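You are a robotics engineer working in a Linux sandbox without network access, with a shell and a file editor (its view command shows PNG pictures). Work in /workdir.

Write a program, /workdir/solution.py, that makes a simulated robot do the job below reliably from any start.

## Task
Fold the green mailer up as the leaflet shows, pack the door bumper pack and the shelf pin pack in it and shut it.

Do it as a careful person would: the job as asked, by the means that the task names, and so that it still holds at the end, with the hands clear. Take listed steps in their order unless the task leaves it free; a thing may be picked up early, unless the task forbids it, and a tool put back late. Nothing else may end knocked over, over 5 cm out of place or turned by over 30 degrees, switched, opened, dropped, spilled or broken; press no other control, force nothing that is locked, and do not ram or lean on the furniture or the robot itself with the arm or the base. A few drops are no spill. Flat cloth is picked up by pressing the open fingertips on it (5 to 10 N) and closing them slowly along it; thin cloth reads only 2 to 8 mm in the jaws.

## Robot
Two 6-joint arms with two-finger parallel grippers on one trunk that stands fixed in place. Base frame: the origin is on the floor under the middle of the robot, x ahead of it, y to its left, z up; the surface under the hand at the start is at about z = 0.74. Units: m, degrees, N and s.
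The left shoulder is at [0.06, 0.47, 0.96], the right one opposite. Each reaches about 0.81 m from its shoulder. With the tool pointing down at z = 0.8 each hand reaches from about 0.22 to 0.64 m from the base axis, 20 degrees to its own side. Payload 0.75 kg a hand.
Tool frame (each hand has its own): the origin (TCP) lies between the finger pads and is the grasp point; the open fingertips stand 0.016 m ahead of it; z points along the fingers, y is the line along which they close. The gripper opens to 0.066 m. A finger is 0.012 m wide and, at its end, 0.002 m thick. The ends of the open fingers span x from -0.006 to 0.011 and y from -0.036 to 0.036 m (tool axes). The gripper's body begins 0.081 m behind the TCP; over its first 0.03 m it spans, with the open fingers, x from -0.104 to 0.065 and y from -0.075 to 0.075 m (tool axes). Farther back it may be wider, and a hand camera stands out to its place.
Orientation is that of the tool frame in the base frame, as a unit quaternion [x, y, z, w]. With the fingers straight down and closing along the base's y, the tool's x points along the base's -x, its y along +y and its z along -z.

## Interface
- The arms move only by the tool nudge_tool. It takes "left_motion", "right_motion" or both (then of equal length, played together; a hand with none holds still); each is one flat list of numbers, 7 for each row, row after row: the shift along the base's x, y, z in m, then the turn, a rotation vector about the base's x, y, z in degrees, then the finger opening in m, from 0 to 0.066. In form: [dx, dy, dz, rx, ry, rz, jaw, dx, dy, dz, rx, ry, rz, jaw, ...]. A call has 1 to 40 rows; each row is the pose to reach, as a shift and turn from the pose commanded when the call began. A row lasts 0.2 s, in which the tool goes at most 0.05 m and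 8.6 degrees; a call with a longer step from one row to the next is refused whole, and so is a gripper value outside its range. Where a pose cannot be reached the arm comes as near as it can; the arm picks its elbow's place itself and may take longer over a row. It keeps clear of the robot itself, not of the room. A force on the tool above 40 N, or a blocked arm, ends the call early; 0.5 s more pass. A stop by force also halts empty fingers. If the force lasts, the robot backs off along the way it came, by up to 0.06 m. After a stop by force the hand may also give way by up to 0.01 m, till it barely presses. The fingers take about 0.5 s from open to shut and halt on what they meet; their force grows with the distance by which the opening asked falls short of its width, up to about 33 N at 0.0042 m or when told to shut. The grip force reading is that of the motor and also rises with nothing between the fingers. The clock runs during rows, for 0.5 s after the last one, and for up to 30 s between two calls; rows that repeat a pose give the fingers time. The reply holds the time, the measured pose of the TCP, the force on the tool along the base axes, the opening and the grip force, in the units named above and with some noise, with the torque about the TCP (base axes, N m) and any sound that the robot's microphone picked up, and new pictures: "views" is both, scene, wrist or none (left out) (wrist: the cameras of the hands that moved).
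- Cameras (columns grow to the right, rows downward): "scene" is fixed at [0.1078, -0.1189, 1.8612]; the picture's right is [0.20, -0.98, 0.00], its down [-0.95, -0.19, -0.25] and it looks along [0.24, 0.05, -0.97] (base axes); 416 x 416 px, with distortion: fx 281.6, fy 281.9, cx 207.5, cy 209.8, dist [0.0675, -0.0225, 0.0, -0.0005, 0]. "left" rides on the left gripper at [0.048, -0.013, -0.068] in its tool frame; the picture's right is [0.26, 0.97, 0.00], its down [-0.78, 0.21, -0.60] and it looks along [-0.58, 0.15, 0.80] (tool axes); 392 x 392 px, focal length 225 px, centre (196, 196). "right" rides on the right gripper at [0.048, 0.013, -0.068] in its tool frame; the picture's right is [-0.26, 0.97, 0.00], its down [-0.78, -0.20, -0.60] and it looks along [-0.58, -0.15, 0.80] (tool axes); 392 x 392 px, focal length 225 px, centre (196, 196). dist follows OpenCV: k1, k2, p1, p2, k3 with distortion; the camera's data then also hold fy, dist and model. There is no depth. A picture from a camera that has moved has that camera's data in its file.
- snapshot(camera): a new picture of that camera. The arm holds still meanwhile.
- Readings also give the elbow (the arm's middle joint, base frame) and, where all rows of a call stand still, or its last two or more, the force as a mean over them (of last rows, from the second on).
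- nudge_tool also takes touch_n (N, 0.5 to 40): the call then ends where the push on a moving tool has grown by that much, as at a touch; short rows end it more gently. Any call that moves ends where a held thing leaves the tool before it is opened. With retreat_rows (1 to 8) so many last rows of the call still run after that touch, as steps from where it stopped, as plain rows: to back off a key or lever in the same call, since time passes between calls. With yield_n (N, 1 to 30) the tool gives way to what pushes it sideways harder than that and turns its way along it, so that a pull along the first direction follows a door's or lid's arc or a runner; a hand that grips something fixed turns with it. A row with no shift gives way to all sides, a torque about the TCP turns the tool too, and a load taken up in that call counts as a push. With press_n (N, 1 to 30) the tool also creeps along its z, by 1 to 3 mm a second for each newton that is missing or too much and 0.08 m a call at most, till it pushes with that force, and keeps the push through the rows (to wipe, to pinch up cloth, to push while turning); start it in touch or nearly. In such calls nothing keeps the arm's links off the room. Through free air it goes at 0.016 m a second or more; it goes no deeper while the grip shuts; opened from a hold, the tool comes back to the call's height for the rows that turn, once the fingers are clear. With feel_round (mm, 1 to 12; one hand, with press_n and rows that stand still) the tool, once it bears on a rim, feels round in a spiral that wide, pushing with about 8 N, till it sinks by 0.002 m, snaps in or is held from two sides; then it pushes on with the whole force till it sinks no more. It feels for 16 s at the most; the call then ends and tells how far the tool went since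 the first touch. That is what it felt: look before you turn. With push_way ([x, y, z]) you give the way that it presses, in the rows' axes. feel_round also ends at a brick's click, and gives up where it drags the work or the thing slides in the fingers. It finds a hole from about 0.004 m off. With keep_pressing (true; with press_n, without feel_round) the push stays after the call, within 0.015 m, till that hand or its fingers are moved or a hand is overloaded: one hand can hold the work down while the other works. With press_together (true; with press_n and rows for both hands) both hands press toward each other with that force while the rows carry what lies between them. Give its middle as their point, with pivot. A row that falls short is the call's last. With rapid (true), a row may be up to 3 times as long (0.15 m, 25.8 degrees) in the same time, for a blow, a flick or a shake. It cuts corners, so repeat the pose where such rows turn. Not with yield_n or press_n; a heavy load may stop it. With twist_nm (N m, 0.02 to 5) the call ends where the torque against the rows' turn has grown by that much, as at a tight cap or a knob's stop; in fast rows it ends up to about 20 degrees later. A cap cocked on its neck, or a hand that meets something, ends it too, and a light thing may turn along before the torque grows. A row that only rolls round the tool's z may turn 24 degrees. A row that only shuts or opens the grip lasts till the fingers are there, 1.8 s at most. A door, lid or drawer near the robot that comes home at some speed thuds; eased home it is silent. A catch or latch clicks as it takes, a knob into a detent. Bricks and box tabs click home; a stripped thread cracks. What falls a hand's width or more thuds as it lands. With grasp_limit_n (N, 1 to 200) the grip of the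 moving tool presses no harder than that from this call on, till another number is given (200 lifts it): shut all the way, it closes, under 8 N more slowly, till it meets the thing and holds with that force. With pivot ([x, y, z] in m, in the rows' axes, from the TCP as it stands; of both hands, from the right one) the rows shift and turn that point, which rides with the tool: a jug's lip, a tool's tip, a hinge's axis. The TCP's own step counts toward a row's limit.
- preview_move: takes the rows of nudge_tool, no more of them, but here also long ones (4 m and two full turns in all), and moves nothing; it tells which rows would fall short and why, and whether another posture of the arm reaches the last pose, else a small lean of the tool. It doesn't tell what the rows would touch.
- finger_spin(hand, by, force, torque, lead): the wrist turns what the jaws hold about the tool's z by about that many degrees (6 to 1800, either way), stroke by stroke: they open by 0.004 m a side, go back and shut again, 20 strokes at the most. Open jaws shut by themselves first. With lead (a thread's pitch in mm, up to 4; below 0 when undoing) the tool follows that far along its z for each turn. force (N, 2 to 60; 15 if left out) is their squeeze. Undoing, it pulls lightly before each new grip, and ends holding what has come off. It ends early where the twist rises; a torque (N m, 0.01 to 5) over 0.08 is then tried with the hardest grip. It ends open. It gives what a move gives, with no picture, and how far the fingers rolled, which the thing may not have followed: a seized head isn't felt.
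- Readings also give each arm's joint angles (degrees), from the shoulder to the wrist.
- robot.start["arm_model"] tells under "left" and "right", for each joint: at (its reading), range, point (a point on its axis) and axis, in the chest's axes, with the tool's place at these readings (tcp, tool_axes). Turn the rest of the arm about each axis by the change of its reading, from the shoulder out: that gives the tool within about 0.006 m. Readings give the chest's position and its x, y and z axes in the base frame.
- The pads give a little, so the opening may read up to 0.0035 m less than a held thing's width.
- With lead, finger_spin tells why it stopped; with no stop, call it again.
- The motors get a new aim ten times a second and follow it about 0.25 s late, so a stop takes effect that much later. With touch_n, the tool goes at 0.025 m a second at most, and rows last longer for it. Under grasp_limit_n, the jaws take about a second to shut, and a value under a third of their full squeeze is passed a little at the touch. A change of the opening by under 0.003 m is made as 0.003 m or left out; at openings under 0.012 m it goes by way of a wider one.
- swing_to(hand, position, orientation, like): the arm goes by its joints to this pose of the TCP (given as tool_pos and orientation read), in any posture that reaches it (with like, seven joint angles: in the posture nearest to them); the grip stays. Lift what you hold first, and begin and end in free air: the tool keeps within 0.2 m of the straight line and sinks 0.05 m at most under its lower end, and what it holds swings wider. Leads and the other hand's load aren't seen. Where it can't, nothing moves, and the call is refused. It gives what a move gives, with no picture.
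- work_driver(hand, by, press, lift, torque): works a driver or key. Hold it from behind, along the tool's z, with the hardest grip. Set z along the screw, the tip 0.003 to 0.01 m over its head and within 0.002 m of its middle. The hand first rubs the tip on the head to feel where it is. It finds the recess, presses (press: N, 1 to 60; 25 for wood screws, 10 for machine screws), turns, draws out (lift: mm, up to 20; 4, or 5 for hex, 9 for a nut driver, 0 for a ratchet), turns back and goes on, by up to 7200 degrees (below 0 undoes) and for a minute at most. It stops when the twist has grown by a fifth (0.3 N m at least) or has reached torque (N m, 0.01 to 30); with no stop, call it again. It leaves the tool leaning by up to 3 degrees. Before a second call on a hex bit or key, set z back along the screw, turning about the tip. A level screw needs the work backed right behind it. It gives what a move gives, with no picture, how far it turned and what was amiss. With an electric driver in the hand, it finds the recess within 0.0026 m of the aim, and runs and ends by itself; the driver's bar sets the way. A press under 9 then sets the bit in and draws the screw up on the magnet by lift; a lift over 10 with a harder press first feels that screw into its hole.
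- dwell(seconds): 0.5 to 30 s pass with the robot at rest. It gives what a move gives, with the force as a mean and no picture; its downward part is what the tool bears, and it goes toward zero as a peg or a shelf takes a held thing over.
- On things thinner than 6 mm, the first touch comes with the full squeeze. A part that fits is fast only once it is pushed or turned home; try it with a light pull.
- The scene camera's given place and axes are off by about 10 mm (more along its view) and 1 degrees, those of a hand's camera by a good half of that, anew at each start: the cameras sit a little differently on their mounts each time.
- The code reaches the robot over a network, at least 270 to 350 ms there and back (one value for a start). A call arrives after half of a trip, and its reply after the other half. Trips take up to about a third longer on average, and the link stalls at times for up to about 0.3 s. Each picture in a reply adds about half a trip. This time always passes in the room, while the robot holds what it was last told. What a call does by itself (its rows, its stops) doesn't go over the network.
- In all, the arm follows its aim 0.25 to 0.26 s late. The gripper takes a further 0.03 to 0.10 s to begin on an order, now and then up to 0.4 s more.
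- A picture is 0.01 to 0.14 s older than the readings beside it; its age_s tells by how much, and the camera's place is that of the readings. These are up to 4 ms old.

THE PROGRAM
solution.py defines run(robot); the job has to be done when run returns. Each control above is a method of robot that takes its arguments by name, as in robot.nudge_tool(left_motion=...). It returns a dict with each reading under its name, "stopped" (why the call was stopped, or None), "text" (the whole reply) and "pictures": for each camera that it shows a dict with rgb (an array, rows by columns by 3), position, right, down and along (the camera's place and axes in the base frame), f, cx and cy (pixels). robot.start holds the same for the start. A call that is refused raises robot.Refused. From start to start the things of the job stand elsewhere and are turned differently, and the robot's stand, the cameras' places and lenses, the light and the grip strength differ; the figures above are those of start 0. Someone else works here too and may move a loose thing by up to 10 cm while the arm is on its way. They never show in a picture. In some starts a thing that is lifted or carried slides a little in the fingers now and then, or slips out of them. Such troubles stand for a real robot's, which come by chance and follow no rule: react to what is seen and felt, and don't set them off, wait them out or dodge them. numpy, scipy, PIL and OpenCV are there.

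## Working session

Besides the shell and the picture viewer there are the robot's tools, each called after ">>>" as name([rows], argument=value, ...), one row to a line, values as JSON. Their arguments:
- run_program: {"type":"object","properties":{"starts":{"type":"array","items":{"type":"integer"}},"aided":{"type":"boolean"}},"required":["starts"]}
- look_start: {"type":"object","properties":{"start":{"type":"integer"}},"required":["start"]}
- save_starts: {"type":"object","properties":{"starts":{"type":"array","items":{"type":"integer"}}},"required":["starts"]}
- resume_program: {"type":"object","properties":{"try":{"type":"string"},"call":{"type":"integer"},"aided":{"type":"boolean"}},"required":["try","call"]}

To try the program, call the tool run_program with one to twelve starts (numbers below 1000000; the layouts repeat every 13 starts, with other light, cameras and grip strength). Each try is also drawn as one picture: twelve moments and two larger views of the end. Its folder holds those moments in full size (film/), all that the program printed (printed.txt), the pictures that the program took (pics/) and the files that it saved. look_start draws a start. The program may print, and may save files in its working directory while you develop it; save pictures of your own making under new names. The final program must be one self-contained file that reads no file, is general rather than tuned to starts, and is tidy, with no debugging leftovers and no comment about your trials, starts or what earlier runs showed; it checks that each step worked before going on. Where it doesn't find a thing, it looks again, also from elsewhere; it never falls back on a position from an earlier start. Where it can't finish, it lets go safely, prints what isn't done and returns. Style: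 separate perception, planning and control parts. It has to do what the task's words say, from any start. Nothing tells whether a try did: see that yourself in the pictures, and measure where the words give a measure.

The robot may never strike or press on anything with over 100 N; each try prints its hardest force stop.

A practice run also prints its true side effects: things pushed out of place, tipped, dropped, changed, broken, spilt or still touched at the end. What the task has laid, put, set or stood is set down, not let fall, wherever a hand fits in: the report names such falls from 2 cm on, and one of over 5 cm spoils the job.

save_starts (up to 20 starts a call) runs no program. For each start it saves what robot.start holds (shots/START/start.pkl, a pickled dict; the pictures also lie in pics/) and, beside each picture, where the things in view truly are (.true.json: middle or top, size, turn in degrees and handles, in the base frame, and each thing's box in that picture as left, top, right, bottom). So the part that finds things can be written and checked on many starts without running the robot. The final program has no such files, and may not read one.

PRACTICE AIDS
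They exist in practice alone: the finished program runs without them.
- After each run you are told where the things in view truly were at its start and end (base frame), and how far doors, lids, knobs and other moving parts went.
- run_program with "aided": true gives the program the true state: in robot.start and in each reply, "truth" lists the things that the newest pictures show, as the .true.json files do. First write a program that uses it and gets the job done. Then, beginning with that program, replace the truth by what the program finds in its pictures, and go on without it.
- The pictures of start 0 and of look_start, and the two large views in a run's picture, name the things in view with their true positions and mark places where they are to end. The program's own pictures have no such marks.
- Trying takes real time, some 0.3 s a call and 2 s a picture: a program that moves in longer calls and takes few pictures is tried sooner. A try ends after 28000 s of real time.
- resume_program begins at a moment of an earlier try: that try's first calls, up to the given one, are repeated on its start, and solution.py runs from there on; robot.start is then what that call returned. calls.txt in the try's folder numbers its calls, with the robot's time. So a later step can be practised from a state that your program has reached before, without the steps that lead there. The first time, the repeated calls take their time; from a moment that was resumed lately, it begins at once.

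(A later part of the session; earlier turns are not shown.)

```bash
cd /workdir; cat src/a_head.py src/b_arm.py src/c_mailer.py
```

```text
"""Folds the green mailer, packs the two packs in it and shuts it.

Lengths are in mm, angles of card and tool in degrees, joint angles in radians.
The parts: geometry, perception, planning, control, and the job itself.
"""
from itertools import product

import cv2
import numpy as np
from scipy.ndimage import map_coordinates
from scipy.optimize import least_squares
from scipy.spatial.transform import Rotation

HANDS = ('left', 'right')
SIDE = {'left': -1.0, 'right': 1.0}
OTHER = {'left': 'right', 'right': 'left'}
TABLE = 740.0
X, Y, Z = np.eye(3)


class Trouble(Exception):
    """A step did not go as planned."""


# ======================================================================= geometry

def sind(angle):
    return np.sin(np.radians(angle))


def cosd(angle):
    return np.cos(np.radians(angle))


def wrap(angle, period=360.0):
    return (angle + period / 2) % period - period / 2


def unit(vector):
    vector = np.asarray(vector, float)
    return vector / np.linalg.norm(vector, axis=-1, keepdims=True)


def turn(vector):
    """Rotation matrix of a rotation vector in radians."""
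    angle = float(np.sqrt(np.dot(vector, vector)))
    if angle < 1e-12:
        return np.eye(3)
    x, y, z = np.asarray(vector) / angle
    cross = np.array([[0, -z, y], [z, 0, -x], [-y, x, 0]])
    return np.eye(3) + np.sin(angle) * cross + (1 - np.cos(angle)) * cross @ cross


def about(axis, angle):
    return turn(np.radians(angle) * np.asarray(axis, float))


def turn_between(start, end):
    """Rotation vector (radians, base axes) that takes one orientation to the other."""
    return Rotation.from_matrix(end @ start.T).as_rotvec()


def tool_axes(along, camera_side):
    """Tool orientation with the fingers along one direction and the camera toward another."""
    z = unit(along)
    x = unit(camera_side - z * np.dot(camera_side, z))
    return np.c_[x, np.cross(z, x), z]


SHOULDER = {'left': np.array([60.0, 470.0, 960.0]), 'right': np.array([60.0, -470.0, 960.0])}
UPPER_ARM, FOREARM, WRIST_TO_TCP, TCP_TO_TIP = np.array([60.0, 0.0, 300.0]), 300.0, 199.4, 16.0
JOINT_LOW = np.radians([-170, -100, 6, -165, 8, -170])
JOINT_HIGH = np.radians([170, 67, 172, 165, 120, 170])
OPEN = 66.0


def arm_links(hand, q):
    """Joint axes, elbow, wrist and tool orientation at these joint angles."""
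    side = SIDE[hand]
    axes = turn(side * q[0] * Z) @ turn(q[1] * Y)
    pitch = axes[:, 1]
    elbow = SHOULDER[hand] + axes @ UPPER_ARM
    axes = axes @ turn(q[2] * Y)
    forearm = axes[:, 2]
    axes = axes @ turn(side * q[3] * Z) @ turn(q[4] * Y)
    joints = np.array([side * Z, pitch, pitch, side * forearm, axes[:, 1], side * axes[:, 2]])
    return joints, elbow, elbow + FOREARM * forearm, axes @ turn(side * q[5] * Z)


def forward(hand, q):
    """Place of the TCP and orientation of the tool."""
    _, _, wrist, axes = arm_links(hand, q)
    return wrist + WRIST_TO_TCP * axes[:, 2], axes


def inverse(hand, tcp, axes, near=None):
    """Joint angles for a TCP pose (wrist bent forward, or nearest to `near`); None if too far."""
    side = SIDE[hand]
    wrist = tcp - WRIST_TO_TCP * axes[:, 2] - SHOULDER[hand]
    upper, crank = np.linalg.norm(UPPER_ARM), np.arctan2(UPPER_ARM[0], UPPER_ARM[2])
    cosine = (wrist @ wrist - upper ** 2 - FOREARM ** 2) / (2 * upper * FOREARM)
    if abs(cosine) >= 1:
        return None
    waist, bend = np.arctan2(wrist[1], wrist[0]), np.arccos(cosine)
    lift = (np.arctan2(np.hypot(*wrist[:2]), wrist[2]) - crank
            - np.arctan2(FOREARM * np.sin(bend), upper + FOREARM * cosine))
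    rest = (turn(waist * Z) @ turn((lift + bend + crank) * Y)).T @ axes
    choices = [np.array([side * waist, lift, bend + crank,
                         side * np.arctan2(way * rest[1, 2], way * rest[0, 2]),
                         way * np.arccos(np.clip(rest[2, 2], -1, 1)),
                         side * np.arctan2(way * rest[2, 1], -way * rest[2, 0])]) for way in (1, -1)]
    return choices[0] if near is None else min(choices, key=lambda q: np.abs(q - near).sum())


def jacobian(hand, q, point):
    """Motion of a point on the tool (3 rows) and turn of the tool (3 rows) by each joint."""
    joints, elbow, wrist, _ = arm_links(hand, q)
    pivots = np.array([SHOULDER[hand], SHOULDER[hand], elbow, wrist, wrist, wrist])
    return np.c_[np.cross(joints, point - pivots), joints].T


def weight_sag(hand, q):
    """How far the arm's own weight turns each soft joint."""
    joints, elbow, wrist, axes = arm_links(hand, q)
    upper, fore, along, across = (-np.cross(joints, lever)[:, 2] for lever in (
        (elbow - SHOULDER[hand]) / 1000, (wrist - elbow) / 1000, axes[:, 2], axes[:, 0]))
    return np.radians([0, 3.9 * upper[1] + fore[1] + 0.42 * along[1], 1.7 * fore[2] + 0.03 * along[2],
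                       0.48 * along[3], 0.53 * along[4], -0.28 * across[5]])


def read_joints(reply, hand):
    """Joint angles of a reply, refined by the finer reading of the tool's place."""
    q = np.radians(np.delete(reply[hand + '_joint angles'], 2))
    tcp = 1000 * np.array(reply[hand + '_tool_pos'])
    slope = jacobian(hand, q, tcp)[:3]
    return q + slope.T @ np.linalg.solve(slope @ slope.T + 2e3 * np.eye(3), tcp - forward(hand, q)[0])


class Calibration:
    """How one arm and its camera truly stand, against what the readings say."""

    def __init__(self, hand, values=None):
        self.hand = hand
        self.values = np.zeros(15) if values is None else values
        self.joints, self.base = np.radians(self.values[:6]), self.values[6:9]
        self.mount, self.tilt = self.values[9:12], np.radians(self.values[12:])

    def tip(self, q):
        """True place of the point between the fingertips, and true tool orientation."""
        tcp, axes = forward(self.hand, q + self.joints)
        return tcp + self.base + TCP_TO_TIP * axes[:, 2], axes

    def joints_for(self, tip, axes):
        """Joint readings at which the fingertips truly stand so; None if out of reach."""
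        q = inverse(self.hand, tip - TCP_TO_TIP * axes[:, 2] - self.base, axes)
        if q is None or (q - self.joints < JOINT_LOW).any() or (q - self.joints > JOINT_HIGH).any():
            return None
        return q - self.joints


CARD = 3.0


class Panel:
    """A panel of the blank: it hangs on `parent` at `crease` mm from the blank's middle, toward `out`.

    Its outline is given as (distance from the crease, place along the crease).
    """

    def __init__(self, parent, out, crease, outline):
        self.parent, self.out, self.crease = parent, out, crease
        self.along = Y if out[0] else X
        self.outline = np.array(outline, float)
        self.width = np.ptp(self.outline[self.outline[:, 0] == self.outline[:, 0].min(), 1])
        self.flat = (crease + self.outline[:, :1]) * out + self.outline[:, 1:] * self.along

    def cut_sides(self, panels):
        """The sides of the outline that are cut edges rather than creases, as pairs of corner numbers."""
        creases = [p for p in panels.values() if p.parent and self in (p, panels[p.parent])]
        sides = [(i - 1, i) for i in range(len(self.flat))]
        return np.array([side for side in sides if not any(
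            np.abs(self.flat[list(side)] @ p.out - p.crease).max() < 1 for p in creases)], int).reshape(-1, 2)


def mirrored(half):
    return half + [(out, -along) for out, along in half[::-1]]


def blank():
    panels = {
        'base': Panel(None, Y, 0.0, mirrored([(-64, 103.2), (64, 103.2)])),
        'front': Panel('base', -Y, 64.0, mirrored([(0, 100), (62.6, 100), (62.6, 10), (55.5, 7), (52.6, 0.1)])),
        'back': Panel('base', Y, 64.0, mirrored([(0, 100), (62.8, 100)])),
        'lid': Panel('back', Y, 126.8, mirrored([(0, 92), (125.1, 92)])),
        'tuck': Panel('lid', Y, 251.9, mirrored([(0, 87), (37, 87), (45, 84.7), (53, 77.5), (55.8, 68)]))}
    ear = [(0, 67.9), (57.6, 67.9), (60.4, 71), (60.4, 109), (35.1, 122.6), (0, 124.9)]
    wing = [(0, 130), (11, 132), (18, 136), (28, 144.5), (38, 156.5), (54.3, 181), (54.3, 225.5), (0, 244.6)]
    for hand in HANDS:
        out = SIDE[hand] * X
        panels.update({
            hand + ' front ear': Panel('front', out, 99.9, [(a, -b) for a, b in ear]),
            hand + ' back ear': Panel('back', out, 99.9, ear),
            hand + ' outer': Panel('base', out, 103.2, mirrored([(0, 65.3), (63.2, 65.3)])),
            hand + ' top': Panel(hand + ' outer', out, 166.4, mirrored([(0, 61.2), (6.7, 61.2)])),
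            hand + ' inner': Panel(hand + ' top', out, 173.1, mirrored([(0, 61.2), (60.9, 58)])),
            hand + ' wing': Panel('lid', out, 92.0, wing)})
    return panels


PANELS = blank()
CREASES = tuple(PANELS)[1:]
CUT_SIDES = {name: panel.cut_sides(PANELS) for name, panel in PANELS.items()}
SLOTS = [np.array([(95, 21, 0), (99.3, 21, 0), (99.3, 47.5, 0), (95, 47.5, 0)]) * (u, v, 0)
         for u in (-1, 1) for v in (-1, 1)]


class Frame:
    """Where a panel is: its crease, the ways out from and along the crease, its inner face's normal."""

    def __init__(self, origin, out, along, normal):
        self.origin, self.out, self.along, self.normal = origin, out, along, normal

    def way(self, out=0.0, along=0.0, normal=0.0):
        return out * self.out + along * self.along + normal * self.normal

    def at(self, out=0.0, along=0.0, normal=0.0):
        return self.origin + self.way(out, along, normal)

    def bent(self, angle):
        """The same frame, folded about its crease by so much more."""
        return Frame(self.origin, self.way(cosd(angle), 0, sind(angle)), self.along,
                     self.way(-sind(angle), 0, cosd(angle)))


class Mailer:
    """The mailer's place on the table and the angle of each crease (0 is flat)."""

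    def __init__(self, x, y, yaw, angles=None):
        self.x, self.y, self.yaw = x, y, yaw
        self.angles = dict.fromkeys(CREASES, 0.0)
        self.angles.update(angles or {})
        self.right, self.back, _ = about(Z, yaw).T
        self.poses = {'base': (np.c_[self.right, self.back, Z], self.at(up=CARD / 2))}

    def __getitem__(self, crease):
        return self.angles[crease]

    def folded(self, angles):
        return Mailer(self.x, self.y, self.yaw, {**self.angles, **angles})

    def placed(self, x, y, yaw):
        return Mailer(x, y, yaw, self.angles)

    def way(self, right=0.0, back=0.0, up=0.0):
        return right * self.right + back * self.back + up * Z

    def at(self, right=0.0, back=0.0, up=0.0):
        """A point given from the middle of the base and the table's top."""
        return np.array([self.x, self.y, TABLE]) + self.way(right, back, up)

    def pose(self, name):
        """Rotation and shift that take a panel from the flat blank's axes to its place."""
        if name not in self.poses:
            panel = PANELS[name]
            axes, shift = self.pose(panel.parent)
            bent = axes @ about([panel.out[1], -panel.out[0], 0], self.angles[name])
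            self.poses[name] = bent, shift + (axes - bent) @ panel.out * panel.crease
        return self.poses[name]

    def frame(self, name, angle=None):
        """A panel's frame, as it stands or with its own crease at the given angle."""
        panel, (axes, shift) = PANELS[name], self.pose(name)
        frame = Frame(shift + axes @ panel.out * panel.crease, axes @ panel.out, axes @ panel.along, axes[:, 2])
        return frame if angle is None else frame.bent(angle - self.angles[name])

    def corners(self, name):
        axes, shift = self.pose(name)
        return PANELS[name].flat @ axes.T + shift


class Pack:
    """One of the two packs, lying flat."""

    SIZES = {'door bumper pack': np.array([90.0, 50.0, 18.0]), 'shelf pin pack': np.array([75.0, 45.0, 18.0])}

    def __init__(self, name, x, y, yaw, floor=TABLE):
        self.name, self.size, self.foot, self.yaw = name, self.SIZES[name], np.array([x, y, floor]), yaw

    def corners(self):
        unit_box = np.array([(x, y, z) for x in (-0.5, 0.5) for y in (-0.5, 0.5) for z in (0, 1)])
        return (unit_box * self.size) @ about(Z, self.yaw).T + self.foot
```

```bash
cd /workdir; cat src/e_plan.py
```

```text
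# ======================================================================= planning

class Goal:
    """A point on a hand's way. What is left out stays as it was; `push` is the force to exert."""

    def __init__(self, tip=None, axes=None, jaw=None, push=None):
        self.tip, self.axes, self.jaw, self.push = tip, axes, jaw, push

    def shifted(self, shift):
        return Goal(self.tip + shift, self.axes, self.jaw, self.push)


WALL_PLACE, BOX_PLACE = (412.0, 85.0, -78.0), (335.0, 35.0, -90.0)
PACK_OF = {'left': 'shelf pin pack', 'right': 'door bumper pack'}
PARKING = {'left': (340.0, 450.0), 'right': (360.0, -375.0)}
DOWN = tool_axes(-Z, -X)
SURVEY = {
    'left': [(66, 4, 122, -52, 51, -31), (57, 6, 117, 15, 40, 42), (42, 5, 126, 72, 27, 18), (11, 21, 144, 114, 77, 1),
             (19, 49, 65, 65, 75, 110), (26, 50, 64, 48, 108, -18), (29, 55, 43, 18, 108, -58)],
    'right': [(81, 19, 113, -80, 61, -35), (31, 47, 65, 70, 72, 93), (24, 30, 113, 104, 61, 58), (53, 0, 126, 75, 24, 37),
              (54, 19, 116, 49, 27, 16), (35, 52, 64, 57, 90, 21), (38, 54, 35, 13, 107, -68)]}
SCOOP_LEAN, SCOOP_FORCE, HOLD_FORCE, STIFFNESS = 24.0, 18.0, 28.0, 0.035
CRANK = [(0, 0, 45, 0), (20, 3, 35, 5), (45, 5, 10, 12), (65, 0, -5, 15), (80, -15, -5, 18), (95, -30, -5, 20),
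         (110, -42, 0, 22), (120, -52, 0, 24)]


def between(stages, count):
    """Rows of numbers that run evenly through the stages, `count` rows to each."""
    stages = np.array(stages, float)
    return [a + share * (b - a) for a, b in zip(stages, stages[1:]) for share in np.arange(1, count + 1) / count]


def leaning(toward, lean, camera_side):
    """Fingers down, with the wrist leaning that way."""
    return tool_axes(-Z * cosd(lean) - toward * sind(lean), camera_side)


def by_finger(point, axes, jaw, side, push=None):
    """The goal that puts the tip of the finger on that side at the point."""
    return Goal(point - jaw / 2 * axes[:, 1] * np.sign(axes[:, 1] @ side), axes, jaw, push)


def outward(hand):
    return -SIDE[hand] * Y


def viewing(hand, target, toward, distance, camera_side=-X):
    """The open hand's camera looks at the target from that direction, past the fingertips."""
    ray = unit([-0.31, -0.08 * SIDE[hand], 0.95])
    axes = tool_axes(-toward, camera_side) @ tool_axes(ray, X).T
    return Goal(target + distance * unit(toward) - axes @ [48, 13 * SIDE[hand], -84], axes, OPEN, 0 * Z)


def overview(mailer, hand):
    return viewing(hand, mailer.at(45 * SIDE[hand], 0, 30), Z + 0.42 * outward(hand) - 0.25 * X, 360)


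def drag_route(mailer, place):
    """Places of the mailer on its way: sideways first, so that the lid stays away from the table's back."""
    stages = [(mailer.x, mailer.y, place[2] + wrap(mailer.yaw - place[2])), (min(mailer.x, place[0]), *place[1:]), place]
    if np.hypot(mailer.x - place[0], mailer.y - place[1]) < 40:
        del stages[1]
    return [mailer] + [mailer.placed(*stage) for stage in between(stages, 6)]


def drag_way(route, hand, camera_side):
    """Shut fingers ride on the flat outer side wall, where they stay best within reach."""
    spots = [[mailer.at(120 * SIDE[hand], back, CARD) for mailer in route] for back in (0, 15, -15, 30, -30, 45, -45)]
    best = min(spots, key=lambda way: max(45, *(abs(spot[0] - 365) for spot in way)))
    return [Goal(spot, leaning(outward(hand), 22, camera_side), 0) for spot in best]


def pack_grasps(pack, hand):
    """Both ways to take a pack by its long sides, the easier one first."""
    long_side = about(Z, pack.yaw) @ X
    long_side = long_side * np.sign(long_side @ (0.6 * outward(hand) - X) + 1e-9)
    return [Goal(pack.foot + 4 * Z, tool_axes(-Z, way * long_side), OPEN) for way in (1, -1)]


def holding(mailer, right, back, lean_right, lean_back, camera):
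    """Shut fingers on the base; the camera is turned by that angle from the right toward the back."""
    return Goal(mailer.at(right, back, CARD), tool_axes(-mailer.way(lean_right, lean_back, 1),
                                                        mailer.way(cosd(camera), sind(camera))), 0)


def crease_moment(name, angle):
    """What it takes, in N mm, to bend a fresh crease so far."""
    return STIFFNESS * PANELS[name].width * np.sign(angle) * min(abs(angle), 0.43 * abs(angle) + 7)


class Scoop:
    """Gets the open hand's outer finger under a flap that lies on the table."""

    def __init__(self, mailer, name, along, camera_side):
        self.name, self.flap, self.along = name, mailer.frame(name, 0), along
        self.length = PANELS[name].outline[:, 0].max()
        self.axes = leaning(self.flap.out, SCOOP_LEAN, camera_side)

    def at(self, frame, beyond=0.0, off=-0.7, push=None):
        """The fingertip so far beyond the edge of the flap, as it stands in that frame."""
        return by_finger(frame.at(self.length + beyond, self.along, off), self.axes, OPEN, self.flap.out, push)

    def start(self):
        return self.at(self.flap, 3.5)

    def engage(self):
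        """Slides over the table up to the edge, and presses against it."""
        return [self.at(self.flap, -2, push=-SCOOP_FORCE * self.flap.out - 5 * Z), Goal()]

    def lift(self):
        """Friction carries the edge up till it is steep enough to ride up the finger."""
        return [self.at(self.flap.bent(angle), -2, push=-SCOOP_FORCE * self.flap.out + (angle / 12 if angle else -2) * Z)
                for angle in (0, 3, 7, 11, 11, 11, 15, 18, 21, 25, 25, 25)]

    def bending(self, frame, angle, depth):
        """So deep under the flap, with the force that bends its crease so far."""
        return self.at(frame, -depth, -2, crease_moment(self.name, angle) / (self.length - depth) * frame.normal)


def wing_pinch(mailer, hand, back, lid, wing, tilt, depth=22.0, off=0.0, jaw=None, push=None):
    """Fingers on a lid wing, pointing at its crease, with the mailer folded so."""
    frame = mailer.folded({'back': back, 'lid': lid, hand + ' wing': wing}).frame(hand + ' wing')
    return Goal(frame.at(depth, 198, off), tool_axes(frame.way(-cosd(tilt), -sind(tilt)), -frame.along), jaw, push)


def crank(mailer, hand, back, lid, wing, tilt):
    """The pinch on the wing, with the force that bends both creases and one that holds the base down."""
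    force = (crease_moment('back', back) - crease_moment('lid', lid)) / PANELS['back'].outline[:, 0].max()
    push = mailer.frame('back', back).way(-np.interp(back, [30, 65, 85, 110, 140], [0, 5, 14, 14, 8]), 0, force)
    return wing_pinch(mailer, hand, back, lid, wing, tilt, push=push)


def wing_entry(mailer, hand):
    """With one finger under the wing of the flat lid, the hand shuts on it."""
    return [wing_pinch(mailer, hand, *CRANK[0], off=max(jaw / 2 - 3, 0), jaw=jaw, push=0 * Z)
            for jaw in (66, 58, 48, 36, 24, 12, 0, 0, 0)]


def ear_way(mailer, hand, wall, top):
    """Shut fingers come from behind an ear and push it round to that angle; its wall gives a little."""
    name, end = '%s %s ear' % (hand, wall), 1 if wall == 'back' else -1
    axes = tool_axes(-mailer.way(0.42 * SIDE[hand], -0.2 * end, 1), mailer.way(-SIDE[hand], -0.7))
    way = [Goal(mailer.at(146 * SIDE[hand], 116 * end, 26), axes, 0, 0 * Z)]
    for angle in np.r_[20:top:9, top]:
        ear = mailer.folded({wall: mailer[wall] - np.interp(angle, [90, 155], [0, 13])}).frame(name, angle)
        way.append(Goal(ear.at(47, 94 * end, -5), axes, 0, crease_moment(name, angle) / 47 * ear.normal))
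    return way


def ear_top(mailer, hand, wall, angle):
    """The spot on an ear's sloping top edge by which its wall is drawn up, with the wall at that angle."""
    return mailer.folded({wall: angle}).frame('%s %s ear' % (hand, wall)).at(49.8, 114.7 if wall == 'back' else -114.7)


def ear_hold(mailer, hand, front, back, hover=0.0, force=0.0):
    """One fingertip on the top edge of each of the hand's ears, with the front and back walls up so far."""
    first = ear_top(mailer, hand, 'front', front)
    span = ear_top(mailer, hand, 'back', back) + hover * Z - first
    jaw, across = min(np.linalg.norm(span) - 3, OPEN), unit(span)
    axes = tool_axes(across * across[2] - Z, SIDE[hand] * np.cross(Z, across))
    return Goal(first + (jaw + 3) / 2 * across, axes, jaw, -force * Z)


def side_folded(mailer, hand, outer, over):
    """The mailer with one outer side wall up so far and its inner wall turned `over` from it."""
    return mailer.folded({hand + ' outer': outer, hand + ' top': over / 2, hand + ' inner': over / 2})


def straddle(mailer, hand, outer, over, radius, lean, jaw=None):
    """One fingertip on the inner side wall's outer face; the other, unless `jaw` is given, on the outer wall's."""
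    point = side_folded(mailer, hand, outer, over).frame(hand + ' inner').at(radius, 0, -CARD / 2)
    wall = mailer.frame(hand + ' outer', 0)
    if jaw is None:
        jaw = (CARD / 2 - (point - wall.origin) @ wall.out) / cosd(lean)
    return by_finger(point, leaning(wall.out, lean, -mailer.back), jaw, -wall.out)
```

```bash
cd /workdir; cat src/f_ctl.py src/g_job.py
```

```text
# ======================================================================= control

class Servo:
    """Aims one soft arm: learns its joints' friction, its sag and the offset of its command."""

    GIVE = np.radians([0.3, 0.15, 0.18, 0.8, 0.8, 1.0]) / 1000

    def __init__(self, hand, reply):
        self.hand, self.calibration = hand, Calibration(hand)
        self.model = np.r_[np.radians([0.17, 0.72, 0.43, 0.25, 0.2, 0.2]), np.ones(6), np.zeros(6)]
        self.doubt = np.diag(np.r_[np.radians([0.05, 0.15, 0.1, 0.08, 0.05, 0.05]), np.full(6, 0.2),
                                   np.zeros(6)] ** 2)
        self.jaw = OPEN
        self.read(reply)
        self.restart()

    def read(self, reply):
        self.q = read_joints(reply, self.hand)
        self.force = np.array(reply[self.hand + '_wrist_force'])
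        self.opening = 1000 * reply[self.hand + '_opening']

    def restart(self):
        """Starts afresh from the readings, with the command known only roughly."""
        self.aim, self.way, self.push = self.q, np.zeros(6), np.zeros(3)
        self.command = forward(self.hand, self.q - weight_sag(self.hand, self.q))
        self.model[12:] = self.doubt[12:] = self.doubt[:, 12:] = 0
        self.doubt[12:, 12:] = np.diag(np.r_[8, 8, 10, np.radians([1.5] * 3)] ** 2)

    def now(self):
        return self.calibration.tip(self.q)

    def aimed(self):
        return self.calibration.tip(self.aim)

    def miss(self):
        return self.now()[0] - self.aimed()[0]

    def _drift(self, q, way):
        """Linear map from the model to how far the joints come to rest off their command."""
        tcp, axes = forward(self.hand, q)
        slope = jacobian(self.hand, q, tcp)
        slope[3:] = axes.T @ slope[3:]
        return np.c_[-np.diag(way), np.diag(weight_sag(self.hand, q)), np.linalg.inv(slope)]

    def row(self, q, way, push):
        """The command that brings the joints to q, moving that way and pushing so."""
        tcp, axes = forward(self.hand, q)
        load = self.GIVE * (push @ jacobian(self.hand, q, tcp + TCP_TO_TIP * axes[:, 2])[:3])
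        tcp, axes = forward(self.hand, q + load - self._drift(q, way)[:, :12] @ self.model[:12])
        return tcp - self.model[12:15], axes @ turn(-self.model[15:]), load

    def rows(self, path):
        """Commands for a path of (joints, jaw, push), with each joint's friction made up for."""
        way, rows = self.way, []
        last = self.aim + self.row(self.aim, way, self.push)[2]
        for q, jaw, push in path:
            strain = q + self.row(q, way, push)[2]
            moves = np.abs(strain - last) > np.radians(0.04)
            way, last = np.where(moves, np.sign(strain - last), way), np.where(moves, strain, last)
            rows.append((self.row(q, way, push)[:2], q, way, jaw, push))
        return rows

    def at_ease(self):
        """A row that stays in place with nothing added for friction, so that the arm does not creep on."""
        return self.row(self.aim, np.zeros(6), self.push)[:2], self.aim, np.zeros(6), self.jaw, self.push

    def learn(self, before):
        """Kalman update after a move through free air."""
        travel = np.abs(self.q - before)
        self.doubt[12:, 12:] += np.diag(np.r_[[1.0] * 3, np.radians([0.3] * 3)] ** 2) * min(travel.sum(), 1)
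        slope = self._drift(self.q, self.way)
        noise = np.radians([0.11, 0.12, 0.15, 0.3, 0.15, 0.3]) + self.model[:6] * (travel < np.radians(0.08))
        gain = self.doubt @ slope.T @ np.linalg.inv(slope @ self.doubt @ slope.T + np.diag(noise ** 2))
        self.model = self.model + gain @ (self.q - self.aim)
        self.doubt = self.doubt - gain @ slope @ self.doubt
        self.aim = self.q


class Hands:
    """Moves both hands along ways of goals."""

    def __init__(self, robot):
        self.robot, self.reply = robot, robot.start
        self.servo = {hand: Servo(hand, robot.start) for hand in HANDS}

    def __getitem__(self, hand):
        return self.servo[hand]

    def path(self, hand, goals, step, by_joints):
        """Cuts a way into rows of (joints, jaw, push)."""
        servo = self.servo[hand]
        (tip, axes), q, jaw, push, path = servo.aimed(), servo.aim, servo.jaw, servo.push, []
        for goal in goals:
            end = tip if goal.tip is None else goal.tip
            end_axes = axes if goal.axes is None else goal.axes
            end_push = push if goal.push is None else np.asarray(goal.push, float)
            jaw = jaw if goal.jaw is None else goal.jaw
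            end_q, spin = servo.calibration.joints_for(end, end_axes), turn_between(axes, end_axes)
            if end_q is None:
                raise Trouble('the %s hand cannot reach %s' % (hand, np.round(end)))
            swing = np.abs(end_q - q) @ [1, 1, 1, 0.5, 1, 0.5] if by_joints else np.linalg.norm(spin)
            count = max(1, int(np.ceil(max(np.linalg.norm(end - tip) / step, np.degrees(swing) / 5,
                                           np.linalg.norm(end_push - push) / 4) - 1e-6)))
            for share in np.arange(1, count + 1) / count:
                between = q + share * (end_q - q) if by_joints else servo.calibration.joints_for(
                    tip + share * (end - tip), turn(share * spin) @ axes)
                if between is None:
                    raise Trouble('the %s hand cannot get to %s' % (hand, np.round(end)))
                path.append((between, jaw, push + share * (end_push - push)))
            tip, axes, q, push = end, end_axes, end_q, end_push
        return path

    def move(self, ways, step=5.0, free=False, by_joints=False, **options):
        """Plays the ways (hand: goals). Moves through free air end gently and are learnt from."""
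        paths = {hand: self.path(hand, goals, step, by_joints) for hand, goals in ways.items()}
        before = {hand: self.servo[hand].q for hand in paths}
        for hand, path in paths.items():
            if free:
                start, (end, jaw, push) = path[-2][0] if len(path) > 1 else self.servo[hand].aim, path[-1]
                path[-1:] = [(end + share * (start - end), jaw, push) for share in (0.45, 0.15, 0)]
        rows = {hand: self.servo[hand].rows(path) for hand, path in paths.items()}
        length = max(map(len, rows.values()))
        for first in range(0, length, 40):
            last = min(first + 40, length)
            self._play({hand: [part[min(i, len(part) - 1)] for i in range(first, last)]
                        for hand, part in rows.items()}, options if last == length else {})
        for hand in paths if free else ():
            self.servo[hand].learn(before[hand])
        return self.reply

    def reachable(self, hand, goals):
        return all(self.servo[hand].calibration.joints_for(goal.tip, goal.axes) is not None for goal in goals)

    def travel(self, goals):
        """By the joints, through free air, to one goal for each hand."""
        self.move({hand: [goal] for hand, goal in goals.items()}, 30, free=True, by_joints=True)

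    def withdraw(self, hands, way=60 * Z, **options):
        """Stops pushing and backs off."""
        self.move({hand: [Goal(push=0 * Z), Goal(self.servo[hand].aimed()[0] + way)] for hand in hands}, 20,
                  free=True, **options)

    def approach(self, goals, above=100.0, gap=6.0):
        """Comes down to just over the goals."""
        self.travel({hand: goal.shifted(above * Z) for hand, goal in goals.items()})
        for height, step in ((gap + 18, 25), (gap, 7)):
            self.move({hand: [goal.shifted(height * Z)] for hand, goal in goals.items()}, step, free=True)

    def press(self, goals, force, above=100.0):
        self.approach(goals, above)
        self.move({hand: [goal, Goal(push=-force * Z)] for hand, goal in goals.items()}, 4)
        self.settle(goals)

    def settle(self, hands):
        self._play({hand: [self.servo[hand].at_ease()] for hand in hands}, {})

    def dwell(self, seconds):
        self.reply = self.robot.dwell(seconds=seconds)
        for servo in self.servo.values():
            servo.read(self.reply)

    def view(self, hand):
        return View(self.robot.snapshot(camera=hand)['pictures'][hand], hand, self.servo[hand].q)

    def calibrations(self):
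        return {hand: servo.calibration for hand, servo in self.servo.items()}

    def _play(self, rows, options):
        motions = {}
        for hand, part in rows.items():
            tcp, axes = self.servo[hand].command
            motions[hand + '_motion'] = [float(value) for (end, end_axes), _, _, jaw, _ in part for value in np.r_[
                (end - tcp) / 1000, np.degrees(turn_between(axes, end_axes)), jaw / 1000]]
        self.reply = self.robot.nudge_tool(**motions, **options)
        for hand, part in rows.items():
            servo = self.servo[hand]
            servo.command, servo.aim, servo.way, servo.jaw, servo.push = part[-1]
        for servo in self.servo.values():
            servo.read(self.reply)
        if self.reply['stopped'] or 'out of reach' in self.reply['text']:
            for servo in self.servo.values():
                servo.restart()
            raise Trouble('the move was cut short: %s' % (self.reply['stopped'] or 'out of reach'))


# ======================================================================= the job

class Job:
    def __init__(self, robot):
        self.hands, self.mailer, self.packs = Hands(robot), None, {}

    def steps(self):
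        return [('find the mailer', self.survey), ('clear the packs away', self.park_packs),
                ('bring the blank within reach', self.place_blank), ('fold the front wall', self.front_wall),
                ('fold the back wall', self.back_wall), ('fold the ears in', self.ears),
                ('fold the outer side walls', self.outer_walls), ('lock the right side wall', self.first_side),
                ('lock the left side wall', self.second_side)]

    # ------------------------------------------------------------------- looking

    def views_from(self, goals):
        self.hands.travel(goals)
        return [self.hands.view(hand) for hand in goals]

    def survey(self):
        """Looks at the flat blank from many sides, which also tells how arms and cameras truly stand."""
        hands = self.hands
        views = self.views_from({hand: Goal(np.array([340, 40, 990]) + 240 * outward(hand), DOWN, OPEN) for hand in HANDS})
        for poses in zip(*(SURVEY[hand] for hand in HANDS)):
            views += self.views_from({hand: Goal(*hands[hand].calibration.tip(np.radians(q))) for hand, q in zip(HANDS, poses)})
        rough = find_blank(views, hands.calibrations())
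        if rough is None:
            raise Trouble('the mailer is not to be seen')
        calibrations, self.mailer, self.scatter, _ = calibrate(views[2:], rough)
        for hand in HANDS:
            hands[hand].calibration = calibrations[hand]
        self.packs = {name: find_pack(name, views, calibrations) for name in Pack.SIZES}

    def look(self, *unknown, drift=4.0):
        """Both hands go up and see how the mailer lies."""
        views = self.views_from({hand: overview(self.mailer, hand) for hand in HANDS})
        self.mailer, _ = track(views, self.hands.calibrations(), self.mailer, unknown, drift)

    def glance(self, hand, *unknown):
        """A look with that hand's camera from where it is."""
        self.mailer, _ = track([self.hands.view(hand)], self.hands.calibrations(), self.mailer, unknown)

    def seek_pack(self, hand):
        """Looks closely at the hand's pack; where it is not at its last place, searches that side of the table."""
        name = PACK_OF[hand]
        last = [self.packs[name].foot] if self.packs[name] else []
        for spot in last + [np.array([x, 0, TABLE]) + y * outward(hand) for y in (330, 460, 180) for x in (350, 520)]:
            pack = None
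            for distance in (300,) * (not last or spot is not last[0]) + (210,):
                toward = Z + 0.25 * unit((SHOULDER[hand] - spot) * (1, 1, 0))
                pack = find_pack(name, self.views_from({hand: viewing(hand, spot, toward, distance)}), self.hands.calibrations())
                if pack is None:
                    break
                spot = pack.foot
            if pack:
                self.packs[name] = pack
                return pack
        raise Trouble('the %s is not to be seen' % name)

    # ------------------------------------------------------------------- the packs

    def pick_up(self, hand):
        """Takes the hand's pack by its long sides."""
        hands = self.hands
        for _ in range(4):
            pack = self.seek_pack(hand)
            grasp = next((goal for goal in pack_grasps(pack, hand) if hands.reachable(hand, [goal])), None)
            if grasp is None:
                raise Trouble('the %s is out of reach' % pack.name)
            hands.approach({hand: grasp}, 70, 18)
            hands.move({hand: [grasp]}, 6, free=True)
            hands.move({hand: [Goal(jaw=0)] + [Goal()] * 5}, grasp_limit_n=10)
            if abs(hands[hand].opening - pack.size[1] + 1) < 4:
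                return grasp
            hands.move({hand: [Goal(jaw=OPEN), Goal(), Goal()]})
            hands.withdraw([hand], 90 * Z)
        raise Trouble('the %s cannot be taken' % PACK_OF[hand])

    def park_packs(self):
        hands = self.hands
        self.look()
        for hand in HANDS:
            name, place = PACK_OF[hand], np.r_[PARKING[hand], TABLE]
            pack = self.packs[name] or self.seek_pack(hand)
            if ((pack.corners() - place) @ outward(hand)).min() > -65:
                continue
            grasp = self.pick_up(hand)
            hands.move({hand: [Goal(grasp.tip + 12 * Z), Goal(place + 16 * Z, DOWN)]}, 15)
            hands.move({hand: [Goal(place + 4 * Z), Goal(), Goal(jaw=OPEN), Goal(), Goal()]}, 5)
            hands.withdraw([hand], 120 * Z, grasp_limit_n=200)
            self.packs[name] = Pack(name, *PARKING[hand], 0)

    # ------------------------------------------------------------------- folding

    def drag(self, place, camera_side):
        """Slides the mailer to that place under two fingertips."""
        hands = self.hands
        for _ in range(4):
            mailer = self.mailer
            if np.hypot(mailer.x - place[0], mailer.y - place[1]) < 9 and abs(wrap(mailer.yaw - place[2])) < 3:
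                return
            ways = {hand: drag_way(drag_route(mailer, place), hand, camera_side) for hand in HANDS}
            hands.press({hand: way[0] for hand, way in ways.items()}, 8)
            hands.move(ways, 15)
            hands.move({hand: [way[-1].shifted(-hands[hand].miss() * (1, 1, 0))] for hand, way in ways.items()})
            hands.withdraw(HANDS, 100 * Z)
            self.mailer = mailer.placed(*place)
            self.look(drift=20)
        raise Trouble('the mailer does not slide into place')

    def place_blank(self):
        self.look()
        self.drag(WALL_PLACE, -X)

    def scoop(self, hand, holder, *flap):
        """With the other hand holding the card in line, gets a finger under a flap."""
        hands = self.hands
        hands.press({OTHER[hand]: holding(self.mailer, *holder)}, HOLD_FORCE)
        hands.approach({hand: Scoop(self.mailer, *flap).start()}, 90, 20)
        self.glance(hand)
        scoop = Scoop(self.mailer, *flap)
        hands.move({hand: [scoop.start().shifted(5 * Z)]}, 7, free=True)
        hands.move({hand: [scoop.start(), Goal(push=-3 * Z), Goal()]}, 2)
        hands.move({hand: scoop.engage(), OTHER[hand]: [Goal(push=10 * scoop.flap.out - HOLD_FORCE * Z)]}, 1.5)
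        hands.move({hand: scoop.lift()}, 6)
        self.note('scooped', hand)
        return scoop

    def front_wall(self):
        hands = self.hands
        scoop = self.scoop('right', (-6, 20, -0.58, 0.24, 0), 'front', 30, self.mailer.right)
        way = [scoop.bending(scoop.flap.bent(angle), angle, 16) for angle in range(34, 110, 6)]
        hands.move({'right': way, 'left': [Goal(push=-HOLD_FORCE * Z)]}, 8)
        hands.dwell(6)
        self.note('held', 'right')
        hands.move({'right': [Goal(way[-4].tip), Goal(way[4].tip, push=0 * Z), way[2].shifted(14 * scoop.flap.out)]}, 12)
        hands.withdraw(HANDS, 80 * Z)
        self.mailer = self.mailer.folded({'front': 57})
        self.look({'front': range(0, 100, 10)})

    def back_wall(self):
        hands = self.hands
        self.drag(BOX_PLACE, -X)
        self.scoop('left', (30, 187, 0.35, -0.4, -100), 'left wing', 198, -self.mailer.back)
        hands.move({'left': wing_entry(self.mailer, 'left'), 'right': [Goal(push=-HOLD_FORCE * Z)]}, 6)
        self.note('pinched', 'left')
        hands.withdraw(['right'], 30 * Z)
        hands.press({'right': holding(self.mailer, -5, -8, 0.34, -0.2, 79)}, HOLD_FORCE, 50)
        self.glance('left', {'left wing': (30, 45)})
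        mailer = self.mailer
        hands.move({'left': [crank(mailer, 'left', *row) for row in between(CRANK, 5)]}, 8)
        hands.dwell(6)
        self.note('held', 'left', ('left', 'right'))
        rest = (55, -14, 0, 15)
        hands.move({'left': [wing_pinch(mailer, 'left', *row, push=share * hands['left'].push)
                             for *row, share in between([(*CRANK[-1], 1), (80, -30, 0, 20, 0.4), (*rest, 0)], 7)]}, 10)
        hands.move({'left': [Goal(jaw=40), Goal(), Goal(), wing_pinch(mailer, 'left', *rest, depth=85)]}, 15)
        hands.withdraw(HANDS, 80 * Z)
        self.mailer = mailer.folded({'back': 52, 'lid': -13, 'left wing': 3})
        self.look({'back': range(0, 100, 10), 'lid': range(-30, 20, 15)})

    def ears(self):
        hands = self.hands
        for hand in HANDS:
            side = SIDE[hand]
            hands.press({OTHER[hand]: holding(self.mailer, -40 * side, 0, -0.45 * side, 0, 90)}, HOLD_FORCE)
            for wall in ('front', 'back'):
                hands.approach({hand: ear_way(self.mailer, hand, wall, 0)[0]}, 90, 30)
                self.glance(hand)
                way = ear_way(self.mailer, hand, wall, 155)
                hands.move({hand: way}, 9)
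                hands.dwell(6)
                self.note('held', hand, (hand, OTHER[hand]))
                hands.move({hand: [Goal(goal.tip, push=0 * Z) for goal in way[-3:7:-2]]}, 15)
                hands.withdraw([hand], 70 * Z)
                self.mailer = self.mailer.folded({'%s %s ear' % (hand, wall): 88})
            hands.withdraw([OTHER[hand]], 90 * Z)
            self.look(*({'%s %s ear' % (hand, wall): range(0, 120, 12)} for wall in ('front', 'back')))

    def outer_walls(self):
        hands = self.hands
        for hand in HANDS:
            side = SIDE[hand]
            scoop = self.scoop(hand, (-30 * side, 0, -0.45 * side, 0, 90), hand + ' inner', 0, -self.mailer.back)
            way = [scoop.bending(side_folded(self.mailer, hand, *row).frame(hand + ' inner'), row[1] / 2, 20)
                   for row in between([(10, 18), (30, 24), (55, 40), (82, 60)], 5)]
            hands.move({hand: way, OTHER[hand]: [Goal(push=-HOLD_FORCE * Z)]}, 9)
            hands.dwell(3)
            self.note('held', hand, (hand, OTHER[hand]))
            hands.move({hand: [Goal(way[-4].tip), Goal(way[6].tip, push=0 * Z), way[5].shifted(25 * scoop.flap.out)]}, 15)
            hands.withdraw(HANDS, 100 * Z)
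            self.mailer = side_folded(self.mailer, hand, 42, 24)
            self.look({hand + ' outer': range(0, 70, 10), hand + ' inner': range(-10, 50, 15)})

    def hold_walls(self, hand):
        """Draws the front and back walls upright by the top edges of the hand's two ears."""
        hands = self.hands
        tilted = lambda: ear_hold(self.mailer, hand, 90, self.mailer['back'], 14)
        on_front = lambda angle, force: tilted().shifted(ear_top(self.mailer, hand, 'front', angle) - ear_top(self.mailer, hand, 'front', 90))
        hands.approach({hand: on_front(self.mailer['front'], 0)}, 70, 14)
        self.glance(hand, *({'%s %s ear' % (hand, wall): ()} for wall in ('front', 'back')))
        front, back = self.mailer['front'], self.mailer['back']
        hands.move({hand: [on_front(front, 0).shifted(4 * Z)]}, 5, free=True)
        hands.move({hand: [Goal(on_front(angle, 0).tip, push=-force * Z) for angle, force in between([(front - 3, 1), (90, 6)], 11)]}, 4)
        self.note('front', hand, (hand, OTHER[hand]))
        hands.move({hand: [ear_hold(self.mailer, hand, *row) for row in
                           between([(90, back, 14, 6), (90, back, 0, 8)], 4) + between([(90, back, 0, 8), (92, 92, 0, 20)], 12)]}, 4)
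        hands.settle([hand])
        self.note('both', hand, (hand, OTHER[hand]))
        self.mailer = self.mailer.folded({'front': 91, 'back': 91})

    def lock_side(self, hand):
        hands = self.hands
        outer, over = self.mailer[hand + ' outer'], self.mailer[hand + ' top'] + self.mailer[hand + ' inner']
        hands.approach({hand: straddle(self.mailer, hand, outer - 6, over - 6, 45, 28, 56)}, 70, 10)
        self.glance(hand, {'front': (60, 90)}, {'back': (55, 90)})
        mailer = self.mailer
        for stages in ([(outer - 6, over - 6, 45, 28, 56), (78, 62, 45, 28, 56), (90, 90, 43, 28, 58)],):
            hands.move({hand: [straddle(mailer, hand, *row) for row in between(stages, 7)]}, 8)
        self.note('up', hand, (hand, OTHER[hand]))
        for stages in ([(90, 90, 43, 28), (90, 135, 44, 12)], [(90, 135, 44, 12), (90, 172, 45, 0)]):
            hands.move({hand: [straddle(mailer, hand, *row) for row in between(stages, 10)]}, 8)
            self.note('over', hand, (hand, OTHER[hand]))
        hands.move({hand: [straddle(mailer, hand, 90, 180, 45, 0), Goal(jaw=0)] + [Goal()] * 6}, 8, grasp_limit_n=20)
        self.note('squeezed', hand, (hand, OTHER[hand]))
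        hands.move({hand: [Goal(jaw=30), Goal(), Goal()]}, grasp_limit_n=200)
        self.note('open', hand, (hand, OTHER[hand]))
        hands.withdraw([hand], 90 * Z)
        hands.withdraw([OTHER[hand]], 90 * Z)
        self.mailer = side_folded(mailer, hand, 90, 180)
        self.look({'front': (60, 86)}, {'back': (55, 86)}, {hand + ' outer': (55, 90), hand + ' inner': (0, 45, 90)})

    def first_side(self):
        self.hold_walls('left')
        self.lock_side('right')

    def second_side(self):
        self.hands.press({'right': holding(self.mailer, 35, 0, 0.3, -0.1, 90)}, HOLD_FORCE)
        self.lock_side('left')
```

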